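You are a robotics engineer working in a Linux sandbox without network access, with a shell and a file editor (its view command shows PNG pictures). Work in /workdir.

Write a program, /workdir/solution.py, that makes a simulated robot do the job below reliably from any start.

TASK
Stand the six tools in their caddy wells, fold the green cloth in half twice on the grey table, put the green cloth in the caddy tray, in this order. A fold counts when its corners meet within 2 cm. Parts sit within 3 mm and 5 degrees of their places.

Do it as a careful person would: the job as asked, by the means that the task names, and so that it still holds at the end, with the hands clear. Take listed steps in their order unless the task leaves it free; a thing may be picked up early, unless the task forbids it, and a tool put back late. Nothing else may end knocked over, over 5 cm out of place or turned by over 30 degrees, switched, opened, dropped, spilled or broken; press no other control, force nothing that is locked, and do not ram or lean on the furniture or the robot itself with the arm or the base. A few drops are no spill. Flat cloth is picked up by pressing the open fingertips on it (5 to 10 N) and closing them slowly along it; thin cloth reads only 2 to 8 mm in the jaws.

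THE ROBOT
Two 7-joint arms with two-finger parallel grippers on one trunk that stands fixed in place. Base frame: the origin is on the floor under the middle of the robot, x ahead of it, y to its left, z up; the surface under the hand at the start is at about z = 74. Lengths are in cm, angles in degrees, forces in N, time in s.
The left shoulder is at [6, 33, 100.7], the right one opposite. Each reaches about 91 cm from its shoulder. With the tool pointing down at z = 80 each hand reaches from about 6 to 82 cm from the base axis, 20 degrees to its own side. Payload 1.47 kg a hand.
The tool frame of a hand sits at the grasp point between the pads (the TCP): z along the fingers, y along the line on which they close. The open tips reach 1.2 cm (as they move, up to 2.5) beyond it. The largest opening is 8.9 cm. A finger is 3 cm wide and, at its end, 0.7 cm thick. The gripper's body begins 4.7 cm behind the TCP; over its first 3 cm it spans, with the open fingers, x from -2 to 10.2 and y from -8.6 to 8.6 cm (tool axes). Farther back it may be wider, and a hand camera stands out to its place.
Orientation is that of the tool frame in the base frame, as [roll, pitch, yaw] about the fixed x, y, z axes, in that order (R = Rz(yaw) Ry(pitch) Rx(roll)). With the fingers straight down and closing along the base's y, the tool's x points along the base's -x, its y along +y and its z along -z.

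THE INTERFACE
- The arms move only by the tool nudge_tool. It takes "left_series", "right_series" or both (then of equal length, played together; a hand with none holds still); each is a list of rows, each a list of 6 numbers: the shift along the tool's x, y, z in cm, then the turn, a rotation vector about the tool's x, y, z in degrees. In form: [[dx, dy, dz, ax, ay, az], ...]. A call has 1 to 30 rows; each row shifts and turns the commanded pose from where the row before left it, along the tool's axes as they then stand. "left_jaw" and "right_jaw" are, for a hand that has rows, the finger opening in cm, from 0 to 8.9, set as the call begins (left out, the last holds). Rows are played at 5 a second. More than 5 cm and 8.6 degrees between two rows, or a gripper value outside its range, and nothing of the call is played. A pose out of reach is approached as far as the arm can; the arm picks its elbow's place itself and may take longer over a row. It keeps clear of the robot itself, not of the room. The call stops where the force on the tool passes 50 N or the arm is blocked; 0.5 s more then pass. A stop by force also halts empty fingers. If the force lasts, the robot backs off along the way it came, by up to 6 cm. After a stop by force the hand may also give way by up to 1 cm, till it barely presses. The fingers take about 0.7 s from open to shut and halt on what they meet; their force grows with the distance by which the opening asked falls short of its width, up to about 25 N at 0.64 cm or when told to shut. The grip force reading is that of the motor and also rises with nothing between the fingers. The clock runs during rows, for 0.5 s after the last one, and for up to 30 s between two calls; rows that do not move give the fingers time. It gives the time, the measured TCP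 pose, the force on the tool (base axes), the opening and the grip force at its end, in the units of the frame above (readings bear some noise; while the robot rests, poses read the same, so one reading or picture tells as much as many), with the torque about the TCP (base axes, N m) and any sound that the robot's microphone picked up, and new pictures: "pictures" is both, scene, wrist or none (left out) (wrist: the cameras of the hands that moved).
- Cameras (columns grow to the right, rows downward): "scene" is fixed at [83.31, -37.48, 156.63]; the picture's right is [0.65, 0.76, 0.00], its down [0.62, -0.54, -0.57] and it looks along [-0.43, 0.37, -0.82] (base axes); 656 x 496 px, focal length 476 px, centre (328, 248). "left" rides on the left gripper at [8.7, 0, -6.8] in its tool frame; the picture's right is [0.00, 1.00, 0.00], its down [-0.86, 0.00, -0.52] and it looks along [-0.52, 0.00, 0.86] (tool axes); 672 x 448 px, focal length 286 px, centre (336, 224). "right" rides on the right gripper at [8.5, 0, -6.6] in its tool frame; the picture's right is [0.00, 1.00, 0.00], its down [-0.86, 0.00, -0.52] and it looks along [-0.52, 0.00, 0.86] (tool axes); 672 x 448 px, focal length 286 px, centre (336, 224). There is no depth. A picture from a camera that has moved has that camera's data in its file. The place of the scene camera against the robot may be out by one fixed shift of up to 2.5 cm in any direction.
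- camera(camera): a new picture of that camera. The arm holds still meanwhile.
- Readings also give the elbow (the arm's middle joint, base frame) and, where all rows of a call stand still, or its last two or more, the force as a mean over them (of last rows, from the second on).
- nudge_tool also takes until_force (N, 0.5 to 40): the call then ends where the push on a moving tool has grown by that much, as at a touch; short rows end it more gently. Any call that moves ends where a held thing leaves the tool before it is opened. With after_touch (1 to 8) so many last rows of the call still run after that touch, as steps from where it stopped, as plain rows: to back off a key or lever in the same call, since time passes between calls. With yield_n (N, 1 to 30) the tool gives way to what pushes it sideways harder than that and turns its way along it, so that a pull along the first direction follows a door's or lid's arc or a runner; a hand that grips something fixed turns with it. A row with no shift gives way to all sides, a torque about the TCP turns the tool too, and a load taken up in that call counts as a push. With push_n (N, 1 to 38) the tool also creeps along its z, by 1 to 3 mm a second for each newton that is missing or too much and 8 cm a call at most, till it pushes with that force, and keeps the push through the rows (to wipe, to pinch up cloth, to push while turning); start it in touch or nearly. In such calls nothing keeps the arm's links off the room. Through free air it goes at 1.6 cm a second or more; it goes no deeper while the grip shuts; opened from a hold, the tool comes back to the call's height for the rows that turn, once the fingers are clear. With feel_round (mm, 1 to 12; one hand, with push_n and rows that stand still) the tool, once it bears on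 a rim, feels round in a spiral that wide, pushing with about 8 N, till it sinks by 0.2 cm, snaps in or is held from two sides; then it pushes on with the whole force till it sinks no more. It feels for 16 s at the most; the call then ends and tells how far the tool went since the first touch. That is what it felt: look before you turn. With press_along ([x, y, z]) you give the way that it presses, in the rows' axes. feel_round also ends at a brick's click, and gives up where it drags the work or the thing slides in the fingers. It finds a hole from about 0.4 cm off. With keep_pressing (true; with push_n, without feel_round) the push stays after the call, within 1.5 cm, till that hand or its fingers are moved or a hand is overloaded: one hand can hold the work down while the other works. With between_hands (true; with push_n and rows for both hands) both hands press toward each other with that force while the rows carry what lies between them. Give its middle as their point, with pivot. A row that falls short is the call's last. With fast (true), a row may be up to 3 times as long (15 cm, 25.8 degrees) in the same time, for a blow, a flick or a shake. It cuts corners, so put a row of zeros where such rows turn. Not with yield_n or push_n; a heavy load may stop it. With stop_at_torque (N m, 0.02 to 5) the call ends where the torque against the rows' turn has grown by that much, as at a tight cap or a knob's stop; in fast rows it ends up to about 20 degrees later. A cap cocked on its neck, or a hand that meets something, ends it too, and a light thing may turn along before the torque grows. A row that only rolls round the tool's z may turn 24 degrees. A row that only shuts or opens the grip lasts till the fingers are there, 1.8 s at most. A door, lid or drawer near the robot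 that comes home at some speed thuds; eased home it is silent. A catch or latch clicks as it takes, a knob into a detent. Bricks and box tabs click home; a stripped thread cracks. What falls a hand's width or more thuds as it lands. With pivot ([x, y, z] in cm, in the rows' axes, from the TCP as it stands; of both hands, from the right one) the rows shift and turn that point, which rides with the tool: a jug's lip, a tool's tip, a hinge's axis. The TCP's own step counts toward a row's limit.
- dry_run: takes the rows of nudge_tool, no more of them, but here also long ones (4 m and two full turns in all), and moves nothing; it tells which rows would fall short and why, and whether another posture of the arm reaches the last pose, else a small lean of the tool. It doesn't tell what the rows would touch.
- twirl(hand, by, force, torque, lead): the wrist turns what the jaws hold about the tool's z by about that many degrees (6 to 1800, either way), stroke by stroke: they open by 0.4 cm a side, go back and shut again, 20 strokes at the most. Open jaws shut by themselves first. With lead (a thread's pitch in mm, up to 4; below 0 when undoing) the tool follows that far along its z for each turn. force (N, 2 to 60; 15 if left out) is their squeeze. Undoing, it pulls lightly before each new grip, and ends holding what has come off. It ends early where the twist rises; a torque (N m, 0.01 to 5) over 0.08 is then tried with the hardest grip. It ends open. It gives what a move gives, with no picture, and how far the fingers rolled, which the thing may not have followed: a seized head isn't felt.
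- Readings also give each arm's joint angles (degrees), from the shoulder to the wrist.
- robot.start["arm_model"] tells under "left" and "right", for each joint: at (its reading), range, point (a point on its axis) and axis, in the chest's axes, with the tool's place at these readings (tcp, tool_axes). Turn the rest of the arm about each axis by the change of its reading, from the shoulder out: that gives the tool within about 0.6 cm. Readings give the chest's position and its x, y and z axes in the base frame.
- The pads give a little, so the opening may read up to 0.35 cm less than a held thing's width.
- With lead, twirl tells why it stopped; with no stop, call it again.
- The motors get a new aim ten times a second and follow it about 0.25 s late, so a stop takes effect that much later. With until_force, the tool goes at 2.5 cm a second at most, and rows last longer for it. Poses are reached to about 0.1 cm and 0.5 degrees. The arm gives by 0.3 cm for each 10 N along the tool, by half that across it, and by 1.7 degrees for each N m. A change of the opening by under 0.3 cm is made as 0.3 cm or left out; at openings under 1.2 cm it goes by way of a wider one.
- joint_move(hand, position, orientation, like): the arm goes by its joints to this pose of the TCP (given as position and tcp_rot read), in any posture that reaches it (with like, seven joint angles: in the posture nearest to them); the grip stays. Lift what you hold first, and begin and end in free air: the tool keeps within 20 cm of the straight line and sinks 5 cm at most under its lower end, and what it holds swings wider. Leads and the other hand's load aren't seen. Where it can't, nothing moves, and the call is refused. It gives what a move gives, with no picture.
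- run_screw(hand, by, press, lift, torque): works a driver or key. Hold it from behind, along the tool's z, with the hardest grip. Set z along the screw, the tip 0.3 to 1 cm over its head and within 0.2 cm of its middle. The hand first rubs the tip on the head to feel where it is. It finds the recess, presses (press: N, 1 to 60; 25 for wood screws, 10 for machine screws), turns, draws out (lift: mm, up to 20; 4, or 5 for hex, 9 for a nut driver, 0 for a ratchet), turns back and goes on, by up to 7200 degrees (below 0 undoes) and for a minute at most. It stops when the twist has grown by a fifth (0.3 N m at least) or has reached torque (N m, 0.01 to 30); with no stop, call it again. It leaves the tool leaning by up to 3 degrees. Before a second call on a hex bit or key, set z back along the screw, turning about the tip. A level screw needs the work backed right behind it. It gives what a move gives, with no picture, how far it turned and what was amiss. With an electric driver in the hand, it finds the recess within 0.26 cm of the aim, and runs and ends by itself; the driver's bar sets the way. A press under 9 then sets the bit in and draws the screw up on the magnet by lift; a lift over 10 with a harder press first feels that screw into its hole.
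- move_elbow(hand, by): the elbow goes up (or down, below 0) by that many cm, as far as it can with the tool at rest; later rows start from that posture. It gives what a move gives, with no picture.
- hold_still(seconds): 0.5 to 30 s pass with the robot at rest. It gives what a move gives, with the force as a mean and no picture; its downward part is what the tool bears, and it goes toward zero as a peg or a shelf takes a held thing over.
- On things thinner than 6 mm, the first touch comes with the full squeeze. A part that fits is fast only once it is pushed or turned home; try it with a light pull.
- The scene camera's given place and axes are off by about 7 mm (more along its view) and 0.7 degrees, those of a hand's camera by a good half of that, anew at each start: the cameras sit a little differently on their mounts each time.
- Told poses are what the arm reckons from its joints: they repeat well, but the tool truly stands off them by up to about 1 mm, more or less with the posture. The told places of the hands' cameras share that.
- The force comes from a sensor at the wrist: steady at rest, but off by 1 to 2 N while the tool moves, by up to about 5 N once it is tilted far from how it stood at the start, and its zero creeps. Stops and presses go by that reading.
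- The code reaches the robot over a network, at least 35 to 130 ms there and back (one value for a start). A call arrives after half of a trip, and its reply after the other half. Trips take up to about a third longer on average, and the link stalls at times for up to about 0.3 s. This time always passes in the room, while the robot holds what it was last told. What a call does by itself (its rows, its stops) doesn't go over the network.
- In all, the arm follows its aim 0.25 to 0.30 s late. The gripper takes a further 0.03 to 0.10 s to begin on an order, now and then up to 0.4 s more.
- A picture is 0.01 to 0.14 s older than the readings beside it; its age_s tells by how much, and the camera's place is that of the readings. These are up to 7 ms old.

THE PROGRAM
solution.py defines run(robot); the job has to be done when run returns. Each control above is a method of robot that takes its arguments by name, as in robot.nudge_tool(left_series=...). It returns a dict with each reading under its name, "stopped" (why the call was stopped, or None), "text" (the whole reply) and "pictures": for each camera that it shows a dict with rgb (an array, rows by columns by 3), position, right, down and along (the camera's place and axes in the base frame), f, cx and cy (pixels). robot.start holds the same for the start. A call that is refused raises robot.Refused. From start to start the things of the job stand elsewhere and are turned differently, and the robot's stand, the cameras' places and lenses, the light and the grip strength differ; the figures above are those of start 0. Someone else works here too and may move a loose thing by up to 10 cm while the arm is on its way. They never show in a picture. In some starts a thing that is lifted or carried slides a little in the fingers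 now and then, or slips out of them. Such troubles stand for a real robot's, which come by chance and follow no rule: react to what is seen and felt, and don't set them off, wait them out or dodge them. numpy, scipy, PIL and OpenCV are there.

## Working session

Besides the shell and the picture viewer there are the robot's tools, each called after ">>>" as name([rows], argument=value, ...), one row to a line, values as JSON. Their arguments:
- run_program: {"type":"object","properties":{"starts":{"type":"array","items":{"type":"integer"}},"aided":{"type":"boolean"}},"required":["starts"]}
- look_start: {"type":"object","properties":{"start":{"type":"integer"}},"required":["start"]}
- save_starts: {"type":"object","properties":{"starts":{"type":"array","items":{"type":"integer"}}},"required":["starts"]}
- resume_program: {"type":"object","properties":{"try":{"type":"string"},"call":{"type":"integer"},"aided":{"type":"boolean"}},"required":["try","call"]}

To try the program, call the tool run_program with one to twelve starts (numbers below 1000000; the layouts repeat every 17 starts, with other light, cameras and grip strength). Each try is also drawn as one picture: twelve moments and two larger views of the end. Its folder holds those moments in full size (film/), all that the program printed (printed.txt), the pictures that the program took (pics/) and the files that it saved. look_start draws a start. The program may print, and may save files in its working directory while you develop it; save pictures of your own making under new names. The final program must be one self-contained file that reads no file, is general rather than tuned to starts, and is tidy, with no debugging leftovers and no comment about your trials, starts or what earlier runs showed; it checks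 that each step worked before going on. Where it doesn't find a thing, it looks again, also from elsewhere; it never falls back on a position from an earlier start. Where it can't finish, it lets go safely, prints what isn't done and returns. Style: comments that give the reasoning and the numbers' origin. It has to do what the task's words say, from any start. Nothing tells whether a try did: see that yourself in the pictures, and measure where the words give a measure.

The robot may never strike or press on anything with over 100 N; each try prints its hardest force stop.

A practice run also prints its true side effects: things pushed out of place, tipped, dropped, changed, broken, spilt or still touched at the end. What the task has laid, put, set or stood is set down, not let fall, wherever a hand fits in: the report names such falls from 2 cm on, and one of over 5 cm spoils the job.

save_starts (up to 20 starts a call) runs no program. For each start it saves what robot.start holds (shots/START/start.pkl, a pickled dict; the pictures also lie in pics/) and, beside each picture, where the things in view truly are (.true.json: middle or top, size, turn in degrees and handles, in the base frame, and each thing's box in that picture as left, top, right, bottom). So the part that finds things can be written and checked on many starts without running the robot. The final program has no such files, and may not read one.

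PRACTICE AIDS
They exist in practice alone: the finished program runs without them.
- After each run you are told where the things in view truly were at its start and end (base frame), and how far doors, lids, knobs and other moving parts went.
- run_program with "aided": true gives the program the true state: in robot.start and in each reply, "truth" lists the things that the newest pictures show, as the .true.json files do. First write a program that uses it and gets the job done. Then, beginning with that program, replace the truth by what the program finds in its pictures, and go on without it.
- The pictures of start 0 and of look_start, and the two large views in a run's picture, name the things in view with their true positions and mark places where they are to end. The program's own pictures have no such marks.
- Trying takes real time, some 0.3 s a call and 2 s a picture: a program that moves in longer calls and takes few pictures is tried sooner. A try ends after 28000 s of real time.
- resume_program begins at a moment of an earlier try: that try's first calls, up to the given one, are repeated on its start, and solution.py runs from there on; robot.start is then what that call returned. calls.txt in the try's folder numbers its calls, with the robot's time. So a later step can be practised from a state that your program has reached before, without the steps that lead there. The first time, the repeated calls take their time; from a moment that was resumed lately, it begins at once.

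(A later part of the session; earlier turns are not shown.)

```bash
cd /workdir; cat src/cloth_do.py | sed -n 1,360p
```

```text
# ---------------------------------------------------------------------------
# Handling the cloth
# ---------------------------------------------------------------------------

AHEAD = np.array([1.0, 0.0])
RIGHT = np.array([0.0, -1.0])
LAY_YAWS = {"left": (0, 180), "right": (-330, -160)}  # the cameras keep off the caddy
STAND_BY = pose((34, 14), 102, 90)


class ClothHands:
    """Pinching, carrying and letting go, in the free part of the table to the right of the caddy."""

    def __init__(self, place):
        self.place, self.arms = place, place.arms
        self.held = {}  # for each hand that holds the cloth, the opening from which it pinched
        self.measure_room()
        self.where = np.array([45.0, self.line - 18])  # where to look for the cloth
        self.laid_at = None                            # the x of the side that was held last
        self.edge = None                               # the x of the table's near edge, once it has been felt

    def measure_room(self):
        """The cloth is laid ahead of x = start and to the right of y = line.

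        The left hand has to pass the caddy 3 cm inside that line, leaning over it where its arm is too short.
        """
        place = self.place
        corners = place.caddy.corners()
        rim = np.vstack([np.linspace(a, b, 20) for a, b in zip(corners, np.roll(corners, 1, axis=0))])
        self.balls = np.vstack([np.c_[on_level(rim, RIM - 0.5), np.full(len(rim), 0.5)]]
                               + [tool.balls() for tool in place.tools if tool.foot is not None])
        self.start = max(place.table.near + 4, 25)
        self.line = min(corners[:, 1].min() - 2.8, -11)
        while min(hand_clearance(in_reach("left", pose((x, self.line - 3), TABLE + 1, yaw)), 3, self.balls)
                  for x in self.start + np.arange(0, 36, 2) for yaw in (0, 90, 180)) < 1.2:
            self.line -= 0.5
        log('work area', self.start, self.line)  # DEV

    def look(self, folds=0):
        """The cloth's outline from straight above, by the right hand's camera; whole, if that can be had."""
        place, z = self.place, (112.0, 104.0, 98.0)[folds]
        elsewhere = [(45, self.line - 22), place.caddy.middle, (62, self.line - 22), (42, self.line - 45)]
        for attempt in range(6):
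            for hand in HANDS:
                place.straighten(hand)
            outside = place.caddy.outside(self.where)
            if outside < 6 or self.where[1] > -12:
                place.park("left")
            elif self.arms.pose("left")[1] < STAND_BY[1] - 3:
                place.go(left=place.way_to("left", STAND_BY))
            view = place.look("right", aimed(on_level(self.where, TABLE), z, -180, tilt=18, off=17))
            outline = Outline(view, (TABLE if outside > 0 else FLOOR) + 0.12 * 2 ** folds)
            if outline.area > 40:
                self.where = outline.middle
                if outline.whole or attempt >= 2:
                    return outline
                z = min(z + 6, 118)
            elif elsewhere:
                self.where, z = np.array(elsewhere.pop(0)), 114
        raise GiveUp("I can't find the cloth")

    def was_held(self, point):
        return self.laid_at is not None and abs(point[0] - self.laid_at) < 6

    def pinch_pose(self, hand, point, closing, opening, partner=None, level=TABLE, shift=(0, 0)):
        """The best pose for a pinch at the point that closes along the heading: its merit, and the pose.

        Out of easy reach the hand leans, but only about the closing line, so that both fingers
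        bear on the cloth; they do so with their inner corners then. `partner` is the other
        hand's point, and `shift` how far this one is to slide.
        """
        side = towards(closing + 90)
        side *= np.sign(side @ (point - SHOULDER[hand][:2]))
        options = []
        for turn in (90, -90):
            yaw, room = free_yaw(hand, point, closing + turn)
            for lean in range(0, 30, 2):
                p = pose(point + 1.3 * min(lean / 6, 1) * side, level, yaw, lean * side)
                if reach_left_over(hand, p) > 1:
                    break
            way = np.linspace(p, p + pose(shift, 0, 0), 1 + int(np.linalg.norm(shift)))
            clearance = min(hand_clearance(q, opening, self.balls) for q in way)
            merit = -0.08 * lean - 0.15 * max(35 - room, 0) - 10 * max(0.8 - clearance, 0)
            merit -= 5 * max(1 - reach_left_over(hand, p), 0) + 5 * max(1 - self.place.table.inside(point), 0)
            merit -= 2 * max(18.5 - dist(point - 8.6 * towards(yaw), SHOULDER[OTHER[hand]][:2]), 0)  # the camera's room
            if partner is not None:
                # Neither the camera nor the forearm may come near the other hand.
                merit -= 0.4 * max(19 - dist(point - 8 * towards(yaw), partner), 0)
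                arm = np.linspace(SHOULDER[hand][:2], point, 20)
                merit -= 0.7 * max(15 - np.linalg.norm(arm - partner, axis=1).min(), 0)
                yaw += wrap(-90 - heading(SIDE[hand] * (partner - point)))
            # To come side by side with the other, the hand shouldn't have to twist the cloth.
            options.append((merit - 0.01 * abs(yaw - np.clip(yaw, *LAY_YAWS[hand])), p))
        return max(options, key=lambda option: option[0])

    def touch_down(self, poses, before, opening):
        """Set the open fingers on the cloth at the poses (by hand), if it still lies as the outline `before` shows."""
        place = self.place
        between, ways = np.mean([p[:2] for p in poses.values()], axis=0), {}
        for hand, p in poses.items():
            # Two hands do their turning 7 cm farther out, where their cameras can't meet.
            out = pose(p[:2] + 7 * unit(p[:2] - between), CLEAR, p[3], p[4:])
            way = place.way_to(hand, out)
            ways[hand] = [in_reach(hand, q, 1) for q in (way[0], way[-1], at_height(p, CLEAR), at_height(p, TABLE + 11))]
        place.go(**ways, jaw=opening, rest=1, look=True)
        for hand, p in poses.items():
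            self.check_unmoved(hand, before, p[:2])
        DEV_pinch(self, poses)  # DEV
        self.sink(poses, opening)

    def check_unmoved(self, hand, before, point):
        agreement = before.agreement(Outline(self.place.view(hand), before.z), point)
        log('  same', hand, agreement)  # DEV
        if agreement < 0.75:
            raise Setback("the cloth isn't where it was")

    def sink(self, poses, opening):
        arms = self.arms
        over = {hand: at_height(p, p[2] + 2.5) for hand, p in poses.items()}
        arms.move(**over, jaw=opening, step=1.5, until_force=4)
        if any(dist(arms.pose(hand)[:2], p[:2]) > 0.6 or arms.pose(hand)[2] > p[2] + 3.5 for hand, p in over.items()):
            raise Setback("a hand doesn't get to the cloth")
        arms.move(**{hand: at_height(p, p[2] - 0.5) for hand, p in poses.items()}, step=0.45, until_force=3)

    def slide(self, shifts, push):
        """Move the hands over the table while they press on it."""
        self.arms.move(**{hand: self.arms.pose(hand) + pose(shift, 0, 0) for hand, shift in shifts.items()},
                       step=0.6, push_n=push)

    def pinch(self, poses, before, tries, slack=None, slowly=False):
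        """Pinch the cloth up, with each (opening, push) of the tries in turn till the fingers hold it.

        Empty fingers shut to under 0.15 cm; cloth keeps them 0.2 or more apart.
        With `slack`, each hand first slides that far.
        """
        arms = self.arms
        self.touch_down(poses, before, tries[0][0])
        for attempt, (opening, push) in enumerate(tries):
            if attempt:
                self.sink(poses, opening)
            arms.stay(poses, 2, push_n=push)
            if slack:
                self.slide({hand: slack[hand] for hand in poses}, push)
            for jaw in (*np.arange(opening - 0.5, 1.4, -0.5 if slowly else -OPEN)[not slowly:], 0):
                arms.stay(poses, 1, jaw=jaw, push_n=push)
            log('  GRIP', opening, push, *[arms.gap(hand) for hand in poses])  # DEV
            missed = {hand: p for hand, p in poses.items() if arms.gap(hand) < 0.18}
            self.held.update({hand: opening for hand in poses if hand not in missed})
            if missed:
                # Opened on the cloth, the fingers spread out again what they've gathered.
                arms.stay(missed, 1, jaw=opening, push_n=push)
            arms.move(**{hand: at_height(arms.pose(hand), p[2] + 1.5) for hand, p in poses.items()}, step=1)
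            poses = missed
            if not missed:
                return
        if self.held:
            self.press_open(6)
        self.rise(missed)
        raise Setback("the fingers missed the cloth")

    def carry(self, **move):
        """A move with the cloth in the fingers."""
        self.place.go(**move)
        self.check_grip()

    def check_grip(self):
        if any(self.arms.gap(hand) < 0.09 for hand in self.held):
            raise Setback("the cloth slipped out")

    def rise(self, hands):
        self.arms.move(**{hand: in_reach(hand, self.arms.pose(hand) + pose((0, 0), 4, 0), 1) for hand in hands}, step=1.5)

    def release(self, way=np.zeros(2), opening=3.0):
        """Open, draw the fingers off the cloth along `way`, and rise."""
        hands, self.held = list(self.held), {}
        if hands:
            self.arms.stay(hands, jaw=opening)
            self.arms.move(**{hand: in_reach(hand, self.arms.pose(hand) + pose(way, 0.2, 0), 1) for hand in hands}, step=1.5)
            self.rise(hands)

    def press_open(self, push, strokes=None):
        """Let go by undoing the pinch: the fingers open while they bear on the cloth, and may stroke it flat."""
        arms, held = self.arms, self.held
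        arms.move(**{hand: at_height(arms.pose(hand), TABLE - 0.5) for hand in held}, step=0.45, until_force=1.5)
        arms.stay(held, 1, push_n=push)
        arms.stay(held, 1, jaw=max(held.values()), push_n=push)
        self.held = {}
        if strokes:
            self.slide(strokes, 2)
        self.rise(held)

    def put_down(self):
        """After a setback: set down what is still held, so that it doesn't fall, and let go."""
        arms, ways = self.arms, {}
        for hand in self.held:
            p = arms.pose(hand)
            if p[2] > TABLE + 4 and arms.gap(hand) > 0.09:
                xy = np.array([self.start + 6, self.line - 5 - 15 * (hand == "right" and len(ways))])
                high = TABLE + 44 if self.place.caddy.outside(p[:2]) < 4 else p[2]
                # It sinks with a drag toward the robot, so that it isn't crumpled.
                ways[hand] = [in_reach(hand, pose(*way, p[3]))
                              for way in ((p, high), (xy + 20 * AHEAD + 3 * RIGHT, high), (xy, TABLE + 2))]
                self.where, self.laid_at = xy + 10 * AHEAD, None
        if len(ways) == 1:
            empty = OTHER[next(iter(ways))]
            arms.move(**{empty: self.place.way_to(empty, PARKED[empty])})
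        if ways:
            arms.move(**ways, step=3)
        self.release()

    def lift_side_by_side(self, x, y, z, spare):
        """Bring the left hand up to x, y, z and the right one beside it, `spare` closer; returns their yaws."""
        left, right = self.arms.pose("left"), self.arms.pose("right")
        apart, turn = dist(left[:2], right[:2]), wrap(-90 - heading(right[:2] - left[:2]))
        yaws = {hand: np.clip(p[3] + turn, *LAY_YAWS[hand]) for hand, p in zip(HANDS, (left, right))}
        ways = {"left": [], "right": []}
        for share, rise in ((0, 0.3), (0.25, 0.7), (0.5, 1), (0.75, 1), (1, 1)):
            xy = left[:2] + share * ((x, y) - left[:2])
            # The robot keeps its hands 19.5 cm apart.
            reach = max(apart - spare, min(apart, 20)) * towards(-90 - (1 - share) * turn)
            for hand, p, point in zip(HANDS, (left, right), (xy, xy + reach)):
                there = pose(point, p[2] + rise * (z - p[2]), p[3] + share * (yaws[hand] - p[3]))
                ways[hand].append(in_reach(hand, there))
        self.carry(**ways, step=3, rest=1)
        return yaws

    def lay(self, ends, yaws, way, path, step):
        """Carry the cloth along a path of (distance from the hands' ends along `way`, height, lean)."""
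        ways = {hand: [in_reach(hand, pose(xy + on * way, z, yaws[hand], -lean * way)) for on, z, lean in path]
                for hand, xy in ends.items()}
        self.carry(**{hand: poses[0] for hand, poses in ways.items()}, step=3, rest=2)
        DEV_hang(self, path[0][1] < TABLE + 20)  # DEV
        self.carry(**{hand: poses[1:] for hand, poses in ways.items()}, step=step)

    def shift_into_reach(self, outline, point):
        """The least shift of the cloth, on the free table, that lets the left hand work upright at the point."""
        shifts = np.array(list(itertools.product(np.arange(-30, 31, 1.5), repeat=2)))
        edge, there = outline.points[::10] + shifts[:, None], point + shifts
        swept = np.min([self.place.caddy.outside(edge - share * shifts[:, None]).min(axis=1) for share in (0, 0.3, 0.6)], axis=0)
        trouble = np.maximum([np.linalg.norm(there - SHOULDER["left"][:2], axis=1) - 70,
                              5 - self.place.caddy.outside(there),
                              30 * (min(2, self.place.caddy.outside(outline.points).min()) - swept),
                              3 * (2 - self.place.table.inside(edge).min(axis=1)),
                              3 * (edge[..., 0].max(axis=1) - self.start - 42)], 0)
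        return shifts[np.argmin(np.linalg.norm(shifts, axis=1) + 4 * trouble.sum(axis=0))]

    def drag(self, outline, shift):
        """Slide the cloth over the table under two fingers, which press near the edge that leads."""
        way, options = unit(shift), []
        for on, aside in itertools.product(np.arange(-4, 24, 1.5), (0, -3, 3)):
            point = outline.centre + on * way + aside * across(way)
            if outline.covers(point + 2.8 * towards(np.arange(0, 360, 45)).T).all():
                options.append((on - abs(aside), point))
        for _, point in sorted(options, key=lambda option: -option[0]):
            merit, p = self.pinch_pose("right", point, heading(way) + 90, 3, shift=shift)
            if merit > -3:
                log('  DRAG', shift)  # DEV
                self.touch_down({"right": p}, outline, 3)
                self.arms.stay(["right"], 2, push_n=5)
                self.slide({"right": shift}, 5)
                self.rise(["right"])
                self.where, self.laid_at = outline.middle + shift, self.laid_at and self.laid_at + shift[0]
                return True
        return False

    def feel_edge(self):
        """Touch the table's near edge with the side of the shut fingers, 1.5 cm from their middle.

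        It's rounded, so the camera places it to half a centimetre only.
        """
        place = self.place
        before = pose((place.table.near - 4.5, EDGE_Y), TABLE - 1.8, -180)
        way = [in_reach("right", p) for p in place.way_to("right", at_height(before, CLEAR))]
        place.go(right=way + [at_height(before, TABLE + 3)], jaw=0)
        place.go(right=before, step=1.5, until_force=4)
        if self.arms.move(right=before + pose((5, 0), 0, 0), step=0.3, until_force=2):
            raise Setback("I can't feel the table's edge")
        self.edge = self.arms.pose("right")[0] + 1.5
        log('** edge', self.edge, place.table.near, self.arms.force('right'))  # DEV
        place.go(right=[before, at_height(before, TABLE + 5)], step=3)

    def tow(self, outline, way, points, turns):
        """Slide the folded cloth under the right hand from the first point through the others, turned so far at each.

        Cloth grips cloth better than it does the table, so the layers go as one.
        """
        def room(yaw):
            return min(yaw_room("right", point, yaw + turn) for point, turn in zip(points, turns))

        yaw = max(heading(way) + 90 * np.arange(-7, 4), key=room)
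        self.touch_down({"right": in_reach("right", pose(points[0], TABLE, yaw), 1)}, outline, 4)
        self.arms.stay(["right"], push_n=4)
        z = self.arms.pose("right")[2]
        self.arms.move(right=[pose(point, z, yaw + turn) for point, turn in zip(points[1:], turns[1:])],
                       step=1.2, turn=5, push_n=4)
        self.rise(["right"])

    def take_overhang(self, outline, point, way, layers):
        """Grip by its faces what hangs over the table's edge, with the fingertips at the point and facing `way`.

        The lower finger comes up from under the drooping cloth, and then stays put while the other one closes.
        Returns the hand's yaw, at which its camera keeps off the robot's platform.
        """
        arms, place = self.arms, self.place
        yaw = free_yaw("right", point + 15 * way, heading(way) + 90)[0]

        def lower_tip_at(on, z, opening=6.0, lean=68):
            along, up = towards(lean - 90), towards(lean)
            on, z = np.array([on, z]) + opening / 2 * up + (TIP - finger_tips(opening)) * along
            return pose(point + on * way, TABLE + z, yaw, lean * way)

        place.go(right=place.way_to("right", lower_tip_at(4, 14, lean=10)), jaw=6, rest=1, look=True)
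        self.check_unmoved("right", outline, point + 5 * way)
        place.go(right=[lower_tip_at(-2.5, 8, lean=40), lower_tip_at(-4.5, 1.5)], step=3)
        if not arms.move(right=[lower_tip_at(-4.5, -3), lower_tip_at(-0.2, -3), lower_tip_at(-0.1, -0.1)],
                         step=1.2, until_force=4, look=FILM):
            arms.move(right=[arms.pose("right") - pose(5 * way, 0, 0), lower_tip_at(-5.5, 8, lean=40)], step=2)
            raise Setback("a finger met the table's edge")
        for opening in (3.7, 1.5, 0):
            arms.move(right=lower_tip_at(0, 0, opening), jaw=opening, step=1.2, look=FILM and opening < 1)
        log('** gripped', layers, arms.gap("right"), arms.robot.n)  # DEV
        if not 0.09 * layers < arms.gap("right") < 0.3 * layers:
            arms.move(right=lower_tip_at(0, 0.1, 3), jaw=3, step=1.2)
            arms.move(right=[lower_tip_at(-5, 1, 3), lower_tip_at(-5, 10, 3, 20)], step=2)
            raise Setback("the fingers didn't get all layers flat")
        self.held = {"right": 3.0}
        return yaw


# ---------------------------------------------------------------------------
# Spreading the cloth
#
# Cloth that hangs and is then laid down with a drag lies flat, and its own
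# corners trail. So the heap is lifted by two tips and laid, then by the side
# that trailed, till it lies open.
# ---------------------------------------------------------------------------

# A finger that stands on a thick part keeps the other off the cloth, so each try is wider and harder.
ON_A_HEAP = ((3.5, 6), (4.5, 10), (6, 12))


class Hold:
    """A way to take the cloth with both hands: at two tips of its outline, or by the straight side between them."""

    def __init__(self, hands, outline, a, b):
        self.hands, self.tips = hands, {"left": a, "right": b}
        self.apart, self.along = dist(a.point, b.point), unit(b.point - a.point)
        self.edge, self.inward = outline.between(a, b)
        bulge = np.abs((self.edge - a.point) @ self.inward).max()
        self.by_side = 26 < self.apart < CLOTH + 2.5 and bulge < 2.2
        # Best is one whole side of the cloth; a tip that was held last may be only a fold.
        self.worth = 0.15 * min(self.apart, 2 * CLOTH - self.apart)
        self.worth += self.by_side * (2 + 2 * np.exp(-((self.apart - CLOTH) / 2.5) ** 2 - (bulge / 2) ** 2))
        self.worth -= sum(0.7 * min(tip.doubt, 3) + 1.5 * hands.was_held(tip.point) for tip in (a, b))
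        if self.by_side and outline.area > 0.85 * CLOTH ** 2:
            # An edge that is turned in opens only where it trails, so the cloth is held across its shorter way.
            self.worth += np.clip(CLOTH - 0.5 - Box(outline.points, self.inward).length, 0, 1.5)
```

```bash
cd /workdir; cat src/cloth_do.py | sed -n 361,700p
```

```text
    def plan(self, shift=np.zeros(2)):
        """How easy the harder pinch and both are, and their poses, were the cloth shifted so."""
        find = self.side_pose if self.by_side else self.tip_pose
        merits, poses = zip(*(find(hand, self.tips[hand], self.tips[OTHER[hand]], shift) for hand in HANDS))
        return min(merits), sum(merits), dict(zip(HANDS, poses))

    def tip_pose(self, hand, tip, other, shift):
        """A pinch just inside a tip, best with its crease nearly along the line that halves the tip.

        A crease across the tip stays in the cloth as a dog-ear, so such a pinch is set deeper.
        """
        options = []
        for turn in (25, -25, 0, 45, -45, 70, -70, 90):
            depth = np.clip(0.6 + 1.9 / np.tan(np.radians(tip.angle / 2)), 2.7 + abs(turn) / 60, 4.3)
            merit, p = self.hands.pinch_pose(hand, tip.point + depth * tip.inward + shift, heading(tip.inward) + 90 + turn,
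                                             3.5, other and other.point + 3 * other.inward + shift)
            options.append((merit - 1.5 * ((abs(turn) - 20) / 70) ** 2, p))
        return max(options, key=lambda option: option[0])

    def side_pose(self, hand, tip, other, shift):
        """A pinch that closes along the edge, so that it doesn't turn the edge in, and spares the corner.

        The two are 23 cm apart; a sharp tip is made of two layers and gets the wider berth.
        """
        onward = SIDE[hand] * self.along
        inset = (self.apart - 23) * np.clip(0.5 + (other.angle - tip.angle) / 250, 0.35, 0.65)
        on_edge = self.edge[np.abs((self.edge - tip.point) @ onward - inset) < 1.5].mean(axis=0) + shift
        for depth in (0.8, 1.8):
            merit, p = self.hands.pinch_pose(hand, on_edge + depth * self.inward, heading(onward), 3.2, on_edge + 23 * onward)
            if np.linalg.norm(p[4:]) < 3 or p[4:] @ self.inward > 0:
                break
        return merit, p


class Spreading:
    def __init__(self, hands):
        self.hands, self.arms = hands, hands.arms
        self.chance = np.random.default_rng(0)
        self.widest, self.luck, self.drags = 0.0, 0.0, 0

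    def step(self, outline):
        """Lay the cloth out once more, or first bring it to where both hands can."""
        # Lays that open it no further may keep the same fold in it, so then the choice is varied.
        self.luck = 0.0 if outline.area > self.widest + 30 else min(self.luck + 0.25, 1.5)
        self.widest = max(self.widest, outline.area)
        hold, poses, shift = self.choose(outline)
        self.drags = self.drags + 1 if shift is not None else 0
        if shift is not None and self.hands.drag(outline, shift):
            return
        if shift is not None or hold is None:
            self.fetch(outline)
        else:
            self.lay_out(outline, hold, poses)

    def choose(self, outline):
        """The hold that promises most, its poses, and the shift that the cloth needs first, if any."""
        hands, options = self.hands, []
        on_caddy = hands.place.caddy.outside(outline.points).min() < -3
        for a, b in itertools.permutations([] if on_caddy else outline.corners, 2):
            if dist(a.point, b.point) > 19 and abs(wrap(heading(b.point - a.point) + 100)) < 100:
                hold = Hold(hands, outline, a, b)
                worth = hold.worth + self.luck * self.chance.normal()
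                least, ease, poses = hold.plan()
                if least > -4:
                    options.append((worth + ease, hold, poses, None))
                if ease < -2 and self.drags < 2:
                    shift = hands.shift_into_reach(outline, poses["left"][:2])
                    least, ease, poses = hold.plan(shift)
                    if least > -4 and np.linalg.norm(shift) > 2:
                        options.append((worth + ease - 1.5 - 0.05 * np.linalg.norm(shift), hold, poses, shift))
        for o in sorted(options, key=lambda o: -o[0])[:3]: log('  hold', '%.1f' % o[0], o[1].tips['left'].point, o[1].tips['right'].point, o[1].by_side, '%.1f' % o[1].worth, o[3])  # DEV
        return max(options, key=lambda option: option[0], default=(0, None, None, None))[1:]

    def lay_out(self, outline, hold, poses):
        """Hang the cloth taut between the hands and lay it away from the robot or toward it."""
        hands, arms = self.hands, self.arms
        if hold.by_side:
            # The inner fingers would pull the edge taut between them and slip, so it's given slack.
            hands.pinch(poses, outline, ((3.2, 6), (4.2, 8)), slack={hand: 1.2 * SIDE[hand] * hold.along for hand in HANDS})
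        else:
            hands.pinch(poses, outline, ON_A_HEAP)
        overhang = 5.2 if hold.by_side else 3.0
        # Held by a side it's laid the same way up, else that side would stay turned over.
        way = -1 if hold.by_side and hold.inward @ across(hold.along) > 0 else 1
        y = hands.line - overhang
        yaws = hands.lift_side_by_side(hands.start + (4 if way > 0 else 22), y, TABLE + 35, 0.5 if hold.by_side else 2)
        wide = arms.pose("right")
        wide[1] = y - 44
        arms.move(right=wide, step=0.35, until_force=1.5)
        hands.check_grip()
        apart = dist(arms.pose("left")[:3], arms.pose("right")[:3]) - 0.6
        # Held along a side it hangs 30 cm deep, held across (38 cm apart) 22 cm. Then it
        # will lie as a triangle, and the left hand has to get at its corner again.
        hang = np.interp(apart, (31, 38), (29.5, 23))
        way = -1 if apart > 28.5 else way
        way = getattr(self, 'force_way', None) or way  # DEV
        log('STRETCH', apart, arms.gap('left'), arms.gap('right'), way, 'side' if hold.by_side else 'tips')  # DEV
        x = hands.start + (hang + 4) * (way > 0)
        path = [(-hang - 4, hang + 2), (-hang - 1, hang - 1), (-hang / 2, hang / 2 - 0.5), (0, 3.3)]
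        ends = {"left": np.array([x, y]), "right": np.array([x, y - apart])}
        hands.lay(ends, yaws, way * AHEAD, [(on, TABLE + z, 0) for on, z in path], step=2.5)
        # Each corner sticks down out of its pinch. It's set down with a move toward the other hand, so that it's laid outward.
        landing = ((SWAY, {"left": 0.8, "right": 3.3}), (0, {"left": 0.6, "right": 0.6}))
        hands.carry(**{hand: [in_reach(hand, pose(ends[hand] + sway * RIGHT, TABLE + z[hand], yaws[hand])) for sway, z in landing]
                       for hand in HANDS}, step=1)
        hands.press_open(3, {hand: 1.5 * way * AHEAD - SIDE[hand] * (overhang - 2.7) * RIGHT for hand in HANDS})
        hands.where, hands.laid_at = np.array([x - way * hang / 2, y - apart / 2]), x

    def fetch(self, outline):
        """With the right hand alone, lift the cloth by a tip and draw it out toward the left hand."""
        hands, caddy, options = self.hands, self.hands.place.caddy, []
        spots = [(tip.point + 3 * tip.inward, tip.inward, min(tip.doubt, 3)) for tip in outline.corners]
        spots += [(edge + 3 * unit(outline.centre - edge), outline.centre - edge, 6) for edge in outline.points[::20]]
        for point, inward, doubt in spots:
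            level = caddy.level(point)
            if outline.covers(point) and all(caddy.level(point + 3 * way) == level for way in towards(np.arange(0, 360, 45)).T):
                for turn in (90, 50, 130):
                    merit, p = hands.pinch_pose("right", point, heading(inward) + turn, 4.2, level=level)
                    if merit > -4:
                        options.append((merit - doubt + 0.5 * self.chance.normal(), p))
        if not options:
            raise GiveUp("I can't get at the cloth")
        p = max(options, key=lambda option: option[0])[1]
        log('  FETCH')  # DEV
        hands.place.park("left")
        hands.pinch({"right": p}, outline, ON_A_HEAP)
        # By a corner it hangs 42 cm deep.
        hands.carry(right=in_reach("right", at_height(p, TABLE + 45)), step=3)
        end = np.array([hands.start + 7, hands.line - 4])
        hands.lay({"right": end}, {"right": np.clip(p[3], -300, -240)}, -RIGHT,
                  [(-40, TABLE + 45, 0), (-40, TABLE + 39, 0), (-20, TABLE + 17, 0), (-2, TABLE + 2, 0), (0, TABLE + 1, 0)], step=3)
        hands.press_open(3)
        hands.where, hands.laid_at, self.widest = end + 18 * RIGHT, None, 0.0


# ---------------------------------------------------------------------------
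# Folding the cloth and putting it in the tray
#
# Lifted by its middle line, the cloth's halves hang together; laid down with a
# drag, their corners trail together.
# ---------------------------------------------------------------------------

STEPS = 40
DIAGONAL = 21.8  # of the twice folded cloth, whose bends take up 0.3 cm of each side
EDGE_Y = -55.5   # where the right hand gets under the table's edge: the robot's platform ends at y = -48
FAR_PARKED = pose((22, 62), 104, 150)


class ClothWork:
    def __init__(self, place):
        self.place, self.arms = place, place.arms
        self.hands = ClothHands(place)
        self.spreading = Spreading(self.hands)
        self.folds, self.fold_way = 0, RIGHT  # the folds made so far, and the way that the last one faces
        self.allowed = 0.9                    # the flaw (cm) with which the cloth counts as lying open

    def middle_line(self, outline):
        """The middles of the left and right sides, if the cloth lies open."""
        if outline.area < 0.92 * CLOTH ** 2:
            return None
        box = outline.box(RIGHT)
        log('  square', np.array([heading(box.way), box.length, box.width, box.misfit]), *DEV_square(self, box.middle, box.way))  # DEV
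        if max(abs(box.length - CLOTH), abs(box.width - CLOTH)) > 1.5 or box.misfit > 2.5:
            return None
        # A corner that is turned over is blunt, or it shortens a side, as a ripple does.
        corners, blunt = map(np.array, zip(*(box.corner(*ends) for ends in ((-1, -1), (-1, 1), (1, 1), (1, -1)))))
        sides = np.linalg.norm(corners - np.roll(corners, -1, axis=0), axis=1)
        log('   flaw', sides, blunt, self.allowed)  # DEV
        if max(CLOTH - sides.min(), 1.3 * blunt.max()) > self.allowed:
            self.allowed += 0.2
            return None
        ends = []
        for side, (near, far) in ((-1, corners[:2, 1]), (1, corners[:1:-1, 1])):
            # Ripples lie where it was held, so the middle is reckoned from the end that trailed.
            held = sum(end * self.hands.was_held(box.to_base((0, end * box.width / 2))) for end in (-1, 1))
            along = (near + far) / 2 + 0.3 + 0.45 * held * max(CLOTH - (far - near), 0)
            ends.append(box.to_base((box.edge(0, side, along, 2.5), along)))
        return ends

    def lay_fold(self, ends, yaws, way):
        """Lay the hanging halves along `way`, so that the hands end at `ends`, and let go.

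        They hang 14 cm. An 8 cm drag on their edges turns both backward, and the lean tips the fold over forward.
        """
        path = ((-26, 17.5, 0), (-25, 14.2, 0), (-17, 12.3, 0), (-13.5, 11, 0), (-2, 1.8, 20), (0, 0.8, 20))
        self.hands.lay(ends, yaws, way, [(on, TABLE + z, lean) for on, z, lean in path], step=2)
        self.hands.release(2.5 * way, opening=1.5)
        self.hands.where, self.hands.laid_at = np.mean(list(ends.values()), axis=0) - 7 * way, None
        self.folds, self.fold_way = self.folds + 1, way

    def fold_once(self, outline, ends):
        """Both hands lift the middle line by its ends."""
        hands, line = self.hands, unit(ends[1] - ends[0])
        merits, poses = zip(*(hands.pinch_pose(hand, end + 1.3 * SIDE[hand] * line, heading(line) + 90, 4.5, other)
                              for hand, end, other in zip(HANDS, ends, ends[::-1])))
        log('  fold merits', merits)  # DEV
        if min(merits) < -2.5:
            shift = hands.shift_into_reach(outline, ends[0])
            if np.linalg.norm(shift) < 1 or not hands.drag(outline, shift):
                self.spreading.step(outline)
            return
        self.allowed += 1  # a pinch that misses leaves a harmless ripple
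        hands.pinch(dict(zip(HANDS, poses)), outline, [FOLD1], slowly=True)
        self.allowed -= 1
        apart = dist(self.arms.pose("left")[:2], self.arms.pose("right")[:2]) - 0.2
        x, y = max(hands.start + 6, 39 + 0.4 * (hands.line + 11)), hands.line - 3
        yaws = hands.lift_side_by_side(x + 26, y, TABLE + 17.5, spare=0.2)
        self.lay_fold({"left": np.array([x, y]), "right": np.array([x, y - apart])}, yaws, -AHEAD)
        hands.laid_at = x

    def at_edge(self, end, inward, overhang):
        """Where to grip, if the cloth's `end` hangs about that far over the table's edge, at the right place."""
        if self.hands.edge is None:
            self.hands.feel_edge()
        over = self.hands.edge - end[0]
        point = end + inward * (over - 0.2) / max(inward[0], 0.1)
        log('  at edge', over, heading(inward), point)  # DEV
        if abs(over - overhang) < 0.4 and abs(heading(inward)) < 12 and abs(point[1] - EDGE_Y) < 2.5:
            return point
        return None

    def fold_again(self, outline, box):
        """Take one short side by its faces, near the corners, and carry it over onto the other."""
        hands, way = self.hands, -across(box.way)
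        line = 5.5 - box.length / 2
        far = box.to_base((line, box.edge(1, -1, line, 4)))
        end = far - CLOTH * way  # reckoned from the other end, since an overhang droops
        point = self.at_edge(end, way, 1.9)
        if point is None:
            # The far end trails, so the cloth turns a twentieth less than the hand.
            turn = -wrap(heading(way))
            goal = np.array([hands.edge - 1.8 + 7, EDGE_Y + 1])
            hands.tow(outline, way, [end + 7 * way + box.way, goal], [0, 1.05 * turn])
            hands.where, self.fold_way = goal + (9, 1), -RIGHT
            return
        DEV_order(self, box, way)  # DEV
        yaw = hands.take_overhang(outline, point, way, layers=2)
        # The fingertips go round the middle line, with 0.4 cm of slack for the bend there.
        middle, radius = far - CLOTH / 2 * way, CLOTH / 2 - dist(point, end) - 0.4
        arc = ((-0.9, 0.35, 45), (-0.55, 0.75, 15), (0, 0.97, -20), (0.5, 0.83, -40), (0.82, 0.52, -40), (1, 0.14, -40))
        hands.carry(right=[pose(middle + on * radius * way, TABLE + z * radius, yaw, lean * way) for on, z, lean in arc],
                    step=2, rest=1)
        hands.release(4 * way, opening=2)
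        hands.where, self.folds, self.fold_way = middle + CLOTH / 4 * way, 2, -way

    def tray_plan(self, hang):
        """The best way to lay the cloth, which hangs so deep by its four corners, along a diagonal of the tray.

        Its lower tip is drawn in over the rim, which turns that tip backward, and the hand ends by the wells.
        """
        hands, caddy, options = self.hands, self.place.caddy, []
        tray = caddy.to_base(TRAY_MIDDLE)
        # From where the tip is to lie: the distance, the height over the tray's floor and the share of the lean.
        path = ((-6, hang + 3.5, 0), (-5.5, hang + 0.6, 0), (0, hang + 0.3, 0), (4, hang - 0.8, 0.3),
                (9.5, hang - 5, 0.7), (hang - 4, 6.3, 1), (hang - 1.4, 2.4, 1))
        for side, turn, lean in itertools.product((45, 135), (0, 180), (30, 20, 10, 0)):
            way = towards(caddy.yaw + side)
            tip, yaw = tray - DIAGONAL / 2 * way, free_yaw("right", tray, heading(way) + 90 + turn)[0]
            poses = [in_reach("right", pose(tip + on * way, FLOOR + z, yaw, -share * lean * way), 1.5)
                     for on, z, share in path]
            gone = poses[-1] + pose(2.5 * way, 0.3, 0)
            clearance = min(hand_clearance(p, 4, hands.balls) for p in (poses[-2], poses[-1], gone))
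            merit = 6 * min(clearance, 0.7) + 0.1 * min(min(yaw_room("right", p, yaw) for p in poses), 30)
            merit -= 0.06 * (poses[-1][4:] @ way) + 0.1 * abs(poses[-1][4:] @ across(way))
            merit -= 0.03 * np.linalg.norm(poses[0][4:]) + sum(max(1 - reach_left_over("right", p), 0) for p in poses)
            options.append((merit, poses, way, clearance))
        merit, poses, way, clearance = max(options, key=lambda option: option[0])
        log('  tray plan', merit, clearance, poses[0], poses[-1], heading(way))  # DEV
        return poses, way

    def put_in_tray(self, outline, box):
        """Grip the four corners by their faces, so that they stay together, and lay the cloth in the tray."""
        place, hands = self.place, self.hands
        way = unit(box.way - across(box.way))  # from the corners to the cloth's former middle
        end = box.to_base(box.corner(1, -1)[0]) - DIAGONAL * way
        point = self.at_edge(end, way, 2.8)
        if point is None:
            # While it turns, its corners keep off the shirts that lie on the right.
            turn, goal = -wrap(heading(way)), np.array([hands.edge - 2.6 + 9.5, EDGE_Y])
            start = end + 9.5 * way
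            via = (start + goal) / 2 - abs(turn) / 30 * RIGHT
            hands.tow(outline, box.way, [start, via, goal], [0, 0.45 * turn, turn])
            hands.where, self.fold_way = goal + (4, 0), towards(45)
            return
        hang = DIAGONAL - dist(point, end)
        poses, drawn = self.tray_plan(hang)
        place.go(left=place.way_to("left", FAR_PARKED))
        yaw = hands.take_overhang(outline, point, way, layers=4)
        high = CLEAR + hang
        lift = ((1.5, 4, 50), (5, 11, 25), (9, 18, 5), (12, 23, 0), (14, high - TABLE, 0))
        hands.carry(right=[pose(point + on * way, TABLE + z, yaw, lean * way) for on, z, lean in lift], step=2, look=FILM)
        over = in_reach("right", pose(poses[0], high, poses[0][3]), 1.5)
        place.by_joints("right", pose((50, -22), high, -230))
        log('** joints', self.arms.reading['right_joint angles'])  # DEV
        hands.carry(right=[over, poses[0]], step=2.5, turn=6, rest=4, look=FILM)
        if NOLAY: log('** hang', DEV_meet(self), self.arms.reading['right_joint angles']); raise GiveUp('test')  # DEV
        for k, p in enumerate(poses[1:] * FILM):  # DEV
            hands.carry(right=p, step=1.5, look=True); log('** lay', DEV_meet(self), self.arms.robot.n)  # DEV
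        hands.carry(right=poses[-1:] if FILM else poses[1:], step=1.5, rest=1)
        hands.release(2.5 * drawn, opening=4)
        hands.where, self.fold_way = place.caddy.to_base(TRAY_MIDDLE), towards(heading(drawn) + 225)

    def well_folded(self, box):
        """Corners that don't meet make the outline longer than half the cloth, or less square."""
        return box.length < 17.5 and abs(box.width - (30.5, 16)[self.folds - 1]) < 2.5 and box.misfit < 3.2

    def run(self):
        for _ in range(STEPS):
            try:
                outline = self.hands.look(self.folds)
                box = outline.box(self.fold_way)
                DEV_state(self, outline, box)  # DEV
                if self.folds and not self.well_folded(box):
                    self.folds = 0
                elif self.folds == 2 and self.place.caddy.outside(box.middle) < 0:
                    return
                elif self.folds == 2:
                    self.put_in_tray(outline, box)
                elif self.folds == 1:
                    self.fold_again(outline, box)
                elif (ends := self.middle_line(outline)) is not None:
                    self.fold_once(outline, ends)
                else:
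                    self.spreading.step(outline)
            except Setback as setback:
                log('SETBACK', setback)  # DEV
                self.hands.put_down()
        raise GiveUp("the cloth won't lie as it should")
```

```bash
cd /workdir; cat src/tool_see.py src/caddy.py
```

```text
# ---------------------------------------------------------------------------
# Seeing the tools
# ---------------------------------------------------------------------------

UP = np.array([0.0, 0.0, 1.0])


class Tool:
    """A round tool, known by its colour and its profile (both measured in close views).

    `profile` lists (height, radius, whether the piece from there up has the
    tool's colour); `hue` and `spread` are in degrees; `vivid` is the colour's
    saturation; `usual` is the likeness that a clear view of it gives; `grip`
    is how far above the foot the fingertips take it.
    """

    def __init__(self, name, well, hue, spread, vivid, usual, grip, profile):
        self.name, self.well, self.usual, self.grip = name, well, usual, grip
        self.hue, self.spread, self.vivid = hue, spread, vivid
        self.heights, self.radii, self.coloured = np.array(profile, float).T
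        self.radius, self.length = self.radii.max(), self.heights[-1]
        self.foot, self.axis = None, UP
        self.sunk = 0.0  # how much of it a well hides

    def standing(self):
        return self.axis[2] > 0.9

    def balls(self, foot=None, axis=None):
        """Balls (x, y, z, radius) that fill the tool's outline: a row of rings of small ones."""
        foot, axis = (self.foot, self.axis) if foot is None else (foot, axis)
        heights = np.linspace(0.2, self.length - 0.2, int(self.length / 0.6))
        points = self.rings(foot, axis, heights, np.interp(heights, self.heights, self.radii) - 0.2, 30)
        return np.c_[points.reshape(-1, 3), np.full(points.size // 3, 0.25)]

    @staticmethod
    def rings(foot, axis, heights, radii, step):
        side = unit(np.cross(axis, (0.6, 0.8, 0.0) if abs(axis[2]) > 0.7 else UP))
        ring = towards(np.arange(0, 360, step)).T @ np.array([side, np.cross(axis, side)])
        return foot + heights[:, None, None] * axis + radii[:, None, None] * ring

    def colour_map(self, view):
        """1 where a pixel has the tool's colour and 0 where not."""
        if self.name not in view.maps:
            hue, saturation, value = cv2.split(cv2.cvtColor(view.rgb, cv2.COLOR_RGB2HSV))
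            vivid = saturation * value / (value + 0.05) / self.vivid
            vivid = np.clip(np.minimum(1.6 * vivid - 0.4, 7 - 4 * vivid), 0, 1)
            near = np.clip(3 - 2 * np.abs(wrap(hue - self.hue)) / self.spread, 0, 1)
            view.maps[self.name] = cv2.GaussianBlur(vivid * near, (0, 0), 0.8)
        return view.maps[self.name]

    def draw(self, view, foot, axis, corner, size, sunk):
        """The tool's coloured pieces as the view would show them, in a window of the picture."""
        rings = self.rings(foot, axis, np.maximum(self.heights, sunk), self.radii, 12)
        # Drawn three times as fine, with four more bits for the corners' places.
        pixels = np.clip((view.pixels(rings) - corner + 1 / 3) * 48, -1e6, 1e6).astype(np.int32)
        canvas = np.zeros((3 * size[1], 3 * size[0]), np.uint8)
        level = (view.origin - foot) @ axis
        for k in np.argsort(-np.abs(self.heights[1:] + self.heights[:-1] - 2 * level)):
            if self.heights[k + 1] > sunk:
                hull = cv2.convexHull(pixels[k:k + 2].reshape(-1, 2))
                cv2.fillConvexPoly(canvas, hull, 255 * int(self.coloured[k]), 8, 4)
        return cv2.resize(canvas, tuple(size), interpolation=cv2.INTER_AREA).astype(np.float32) / 255

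    def blot(self, view, mask):
        """Set the mask to 0 where the view shows this tool."""
        rings = self.rings(self.foot, self.axis, np.maximum(self.heights, self.sunk), self.radii + 0.15, 20)
        pixels = np.clip(view.pixels(rings), -3000, 3000).astype(np.int32)
        for k in range(len(pixels) - 1):
            cv2.fillConvexPoly(mask, cv2.convexHull(pixels[k:k + 2].reshape(-1, 2)), 0.0)


def the_tools():
    """The six tools, those of the wells' far row first: so each can be carried low to its well."""
    return [
        Tool("putty pot", 5, 41, 9, 0.7, 0.95, 2.9, [(0, 2.4, 1), (4.0, 2.4, 1), (4.0, 2.5, 1), (5.0, 2.5, 1)]),
        Tool("screen spray", 3, 165, 24, 0.45, 0.86, 4.4,
             [(0, 1.5, 0), (2.8, 1.5, 1), (6.2, 1.5, 0), (7.0, 1.5, 0), (7.6, 0.92, 1), (10.2, 0.92, 1)]),
        Tool("air blower", 4, 219, 15, 0.62, 0.93, 4.1,
             [(0, 1.7, 1), (0.7, 2.0, 1), (4.6, 2.0, 1), (5.9, 1.6, 1), (6.8, 0.65, 0), (10.8, 0.22, 0)]),
        Tool("lens fluid bottle", 0, 21, 11, 0.55, 0.7, 2.7,
             [(0, 0.75, 1), (2.3, 0.8, 0), (3.6, 0.8, 1), (3.9, 0.8, 1), (4.3, 0.56, 0), (4.9, 0.56, 0),
              (6.1, 0.35, 0)]),
        Tool("red lens brush", 1, 2, 7, 0.56, 0.85, 3.4,
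             [(0, 0.92, 1), (5.5, 1.0, 1), (5.6, 0.82, 1), (6.2, 0.82, 0), (8.2, 1.0, 0), (8.9, 0.7, 0)]),
        Tool("swab tube", 2, 344, 11, 0.38, 0.8, 4.6, [(0, 1.28, 1), (7.2, 1.28, 0), (8.2, 1.3, 0)])]


class Match:
    """One tool against its colour in some views, leaving out the fingers and the other tools."""

    def __init__(self, tool, views, others=()):
        self.tool, self.views = tool, views
        self.masks = [view.clear.copy() for view in views]
        for other in others:
            for view, mask in zip(views, self.masks):
                other.blot(view, mask)

    def likeness_near(self, foot, axis, sunk=0.0):
        """A function that tells the likeness (1 at best) for poses within about 1 cm of this one."""
        tool, windows = self.tool, []
        ends = foot + np.outer((0, tool.length), axis)
        box = (ends[:, None] + (tool.radius + 1) * np.vstack([np.eye(3), -np.eye(3)])).reshape(-1, 3)
        for view, mask in zip(self.views, self.masks):
            corner = np.clip(view.pixels(box).min(axis=0), 0, view.size).astype(int)
            end = np.clip(view.pixels(box).max(axis=0), 0, view.size).astype(int)
            if min(end - corner) > 4:
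                window = slice(corner[1], end[1]), slice(corner[0], end[0])
                windows.append((view, corner, end - corner, mask[window], (tool.colour_map(view) * mask)[window]))

        def likeness(foot, axis):
            both, either = 0.0, 20.0  # a few pixels alone are no match
            for view, corner, size, mask, colour in windows:
                drawn = tool.draw(view, foot, axis, corner, size, sunk)
                both += 2 * float((drawn * colour).sum())
                either += float((drawn * mask).sum() + colour.sum())
            return both / either
        return likeness

    def likeness(self, foot, axis, sunk=0.0):
        return self.likeness_near(foot, axis, sunk)(foot, axis)

    def adjust(self, foot, axis, shifts, turns=(), step=0.3, sunk=0.0):
        """Shift the tool along `shifts` and turn it about `turns` till it fits best: likeness, foot, axis."""
        likeness, half = self.likeness_near(foot, axis, sunk), self.tool.length / 2
        basis = np.array([np.r_[v, 0, 0, 0] for v in shifts] + [np.r_[0, 0, 0, v] for v in turns], float)

        def moved(amounts):
            change = amounts @ basis
            turned = Rotation.from_rotvec(change[3:] / half).apply(axis)
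            return foot + change[:3] + (axis - turned) * half, turned

        start = np.zeros(len(basis))
        options = {"initial_simplex": np.vstack([start, step * np.eye(len(basis))]), "xatol": 0.01, "fatol": 1e-3,
                   "maxfev": 60 * len(basis)}
        fit = minimize(lambda amounts: -likeness(*moved(amounts)), start, method="Nelder-Mead", options=options)
        return (-fit.fun, *moved(fit.x))

    def upright(self, xy, caddy, step=0.3):
        """The best fit of the tool standing near xy."""
        level = caddy.level(xy)
        return self.adjust(on_level(xy, level), UP, np.eye(3)[:2], step=step, sunk=caddy.sunk(xy))

    def lying(self, foot, axis, step=0.3):
        return self.adjust(foot, axis, np.eye(3), (UP, unit(np.cross(UP, axis))), step)

    def spots(self, view, mask):
        """The pixels where the tool's colour stands out most from what is round it."""
        colour = self.tool.colour_map(view) * mask
        width = view.focal * self.tool.radius / (view.origin[2] - RIM)
        response = cv2.GaussianBlur(colour, (0, 0), 0.6 * width) - cv2.GaussianBlur(colour, (0, 0), 2.5 * width)
        peaks = np.argwhere((response == ndimage.maximum_filter(response, int(2 * width) + 1)) & (response > 0.05))
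        return peaks[np.argsort(-response[tuple(peaks.T)])[:4], ::-1]

    def search(self, caddy, table, reach):
        """The best fit on the table within `reach` of the caddy, standing or lying."""
        tool, upright, flat = self.tool, [], []
        marks = np.arange(0.5, tool.length, 1.0)
        marks = marks[tool.coloured[np.searchsorted(tool.heights, marks) - 1] > 0]
        for view, mask in zip(self.views, self.masks):
            places = view.on_plane(4 * np.indices(view.size // 4).transpose(2, 1, 0) + 1.5, TABLE)
            region = np.float32((table.inside(places) > 1) & (caddy.outside(places) < reach))
            for pixel in self.spots(view, mask * cv2.resize(region, tuple(view.size))):
                level = caddy.level(view.on_plane(pixel, RIM))
                upright += [(on_level(view.on_plane(pixel, level + mark), level), UP) for mark in marks]
                middle = on_level(view.on_plane(pixel, level + tool.radius), level + tool.radius)
                flat += [(middle - np.median(marks) * axis, axis)
                         for axis in on_level(towards(np.arange(0, 360, 20)).T, 0.0)]
        fits = []
        for foot, _ in sorted(upright, key=lambda guess: self.likeness(*guess))[-3:]:
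            fits.append(self.upright(self.upright(foot[:2], caddy, step=0.6)[1][:2], caddy))
        if max((fit[0] for fit in fits), default=0.0) < tool.usual - 0.1:
            for foot, axis in sorted(flat, key=lambda guess: self.likeness(*guess))[-4:]:
                likeness, foot, axis = self.lying(*self.lying(foot, axis, step=1.0)[1:])
                # With three more ways to fit, a lying pose has to do a little better.
                if axis[2] < 0.9 and TABLE < foot[2] + axis[2] * tool.length / 2 < RIM + 6:
                    fits.append((likeness - 0.04, foot, axis))
        return max((fit for fit in fits if table.inside(fit[1]) > 0), key=lambda fit: fit[0], default=(0.0, None, UP))


# ---------------------------------------------------------------------------
# Seeing the caddy
#
# Its own frame: the origin in its middle, the first axis across it and the
# second from the tray toward the wells. Its sizes are measured in close views.
# ---------------------------------------------------------------------------

RIM = TABLE + 2.4    # the top of the tray's walls and of the block of wells
FLOOR = TABLE + 0.4  # the floor of the tray and of the wells
HALF_WIDTH, HALF_LENGTH = 10.3, 15.3
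TRAY_MIDDLE, TRAY_HALF = (0.0, -5.0), 9.9
# Middle and radius of each well, from the narrowest to the widest.
WELLS = [(-6.42, 7.2, 0.91), (-0.41, 7.2, 1.11), (6.01, 7.2, 1.38),
         (-6.42, 12.2, 1.62), (-0.41, 12.2, 2.12), (6.01, 12.2, 2.52)]
WELL_POINTS = 30


def caddy_edges():
    """Points on the caddy's edges, and the way from the dark to the light side at each."""
    ring = towards(np.arange(WELL_POINTS) * 360 / WELL_POINTS).T
    # What shows of a well is the lower edge of its chamfer, 0.2 cm down.
    points = [on_level((u, w) + radius * ring, RIM - 0.2) for u, w, radius in WELLS]
    normals = [ring] * len(WELLS)
    for normal in towards(np.arange(0, 360, 90)).T:
        out, half = (abs(v) @ (HALF_WIDTH, HALF_LENGTH) for v in (normal, across(normal)))
        along = np.arange(1.2 - half, half - 1.2, 0.5)
        points.append(on_level(out * normal + along[:, None] * across(normal), RIM))
        normals.append(np.tile(normal, (len(along), 1)))
    return np.vstack(points), np.vstack(normals)


EDGE_POINTS, EDGE_NORMALS = caddy_edges()


class Caddy:
    def __init__(self, place):
        self.place = np.array(place, float)  # x, y, yaw
        self.middle, self.yaw = self.place[:2], self.place[2]
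        self.axes = np.array([towards(self.yaw), towards(self.yaw + 90)])

    def to_base(self, local):
        return self.middle + np.asarray(local, float) @ self.axes

    def to_own(self, xy):
        return (np.asarray(xy, float) - self.middle) @ self.axes.T

    def well(self, index):
        return self.to_base(WELLS[index][:2])

    def corners(self):
        return self.to_base(np.array([(1, 1), (-1, 1), (-1, -1), (1, -1)]) * (HALF_WIDTH, HALF_LENGTH))

    def outside(self, xy):
        """How far the points lie outside the caddy (below 0: over it)."""
        over = np.abs(self.to_own(xy)) - (HALF_WIDTH, HALF_LENGTH)
        return np.linalg.norm(np.maximum(over, 0), axis=-1) + np.minimum(over.max(axis=-1), 0)

    def sunk(self, xy):
        """How deep a thing that stands at that place is in a well."""
        return RIM - FLOOR if any(dist(xy[:2], self.well(k)) < 0.5 for k in range(len(WELLS))) else 0.0

    def level(self, xy):
        """The height of what a thing stands on at that place."""
        if self.outside(xy) > 0:
            return TABLE
        return FLOOR if self.to_own(xy)[1] < TRAY_MIDDLE[1] + TRAY_HALF else RIM - self.sunk(xy)

    def edges(self):
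        return np.c_[self.to_base(EDGE_POINTS[:, :2]), EDGE_POINTS[:, 2]], EDGE_NORMALS @ self.axes


def spot_caddy(view, near=None):
    """The caddy's rough place in a view, by sliding its edges over the view as seen from above."""
    cell = 0.3
    centre, half, yaws = ((44.0, 5.0), 48, np.arange(0, 360, 3)) if near is None else (
        near.middle, 22, near.yaw + np.arange(-3, 3.1, 1.5))
    steps = np.arange(-half, half, cell)
    grid = np.stack(np.meshgrid(centre[0] + steps, centre[1] + steps, indexing="ij"), axis=-1)
    pixels = view.pixels(on_level(grid, RIM))
    slopes = np.array(np.gradient(cv2.GaussianBlur(sample(view.shade, pixels), (0, 0), 0.8)))
    slopes *= view.inside(pixels) / (np.hypot(*slopes) + 0.04)
    best, reach = (0.0, None), int(19 / cell)
    for yaw in yaws:
        points, normals = Caddy((0, 0, yaw)).edges()
        cells = tuple(np.round(points[:, :2].T / cell).astype(int) + reach)
        score = 0.0
        for slope, part in zip(slopes, normals.T):
            kernel = np.zeros((2 * reach + 1,) * 2, np.float32)
            np.add.at(kernel, cells, part / len(points))
            score = score + cv2.filter2D(slope.astype(np.float32), -1, kernel, borderType=cv2.BORDER_CONSTANT)
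        if near is not None:
            score[np.linalg.norm(grid - centre, axis=-1) > 3] = 0
        if score.max() > best[0]:
            best = score.max(), Caddy((*grid.reshape(-1, 2)[score.argmax()], yaw))
    return best


def edge_score(view, caddy):
    """The share of the caddy's edges in the view at which the picture goes from dark to light."""
    points, normals = caddy.edges()
    inner, outer = (view.pixels(points + on_level(way * normals, 0.0)) for way in (-0.25, 0.25))
    shown = view.inside(outer) & (sample(view.clear, outer) > 0.5)
    return np.sum((sample(view.shade, outer) - sample(view.shade, inner))[shown] > 0.08) / max(shown.sum(), 60)


def measure_edges(view, caddy, within):
    """The caddy's edge points that the view shows: which, where and their normals in the picture."""
    points, normals = caddy.edges()
    pixels = view.pixels(points)
    along = view.pixels(points + 0.05 * on_level(across(normals.T).T, 0.0)) - pixels
    sideways = across(along.T).T / (np.linalg.norm(along, axis=1, keepdims=True) + 1e-9)
    found, step = strongest_step(view.shade, pixels, sideways, within)
    # Seen from an edge's dark side, a well shows its wall and the outline hides its own.
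    to_camera = view.origin - points
    shown = (to_camera[:, :2] * normals).sum(axis=1) < -0.04 * to_camera[:, 2]
    good = shown & view.inside(pixels, 6) & (sample(view.clear, pixels) > 0.5) & (step > 0.05)
    return good, found[good], sideways[good]


def fit_caddy(views, edges, caddy, mount, leeway):
    """The caddy's place and the camera's mount that explain the edges best, and the share of edges that fit."""
    def misses(guess):
        points = Caddy(guess[:3]).edges()[0]
        errors = [(guess[3:] - mount) / leeway]
        for view, (which, found, sideways) in zip(views, edges):
            view.set_mount(guess[3:])
            errors.append(((view.pixels(points[which]) - found) * sideways).sum(axis=1))
        return np.concatenate(errors)

    fit = least_squares(misses, np.r_[caddy.place, mount], loss="soft_l1", f_scale=0.3, max_nfev=30)
    errors = misses(fit.x)[6:]
    return Caddy(fit.x[:3]), fit.x[3:], np.sum(np.abs(errors) < 0.6) / max(len(errors), 60)


def trace_caddy(view, caddy, mount, leeway):
    """Draw the caddy onto its edges in one view, ever more closely."""
    trial = mount
    for within in (5, 3, 2):
        view.set_mount(trial)
        edges = measure_edges(view, caddy, within)
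        caddy, trial, share = fit_caddy([view], [edges], caddy, mount, leeway)
    view.set_mount(mount)
    return caddy, edges, share


def well_middle(view, caddy, index):
    """The middle of an empty well by its own rim, which is surer there than the fit of the whole caddy."""
    which, found, sideways = measure_edges(view, caddy, 3)
    own = np.flatnonzero(which) // WELL_POINTS == index
    points = caddy.edges()[0][which][own]

    def misses(shift):
        return np.r_[((view.pixels(points + on_level(shift, 0.0)) - found[own]) * sideways[own]).sum(axis=1), shift / 0.2]

    return caddy.well(index) + least_squares(misses, np.zeros(2), loss="soft_l1", f_scale=0.3).x
```

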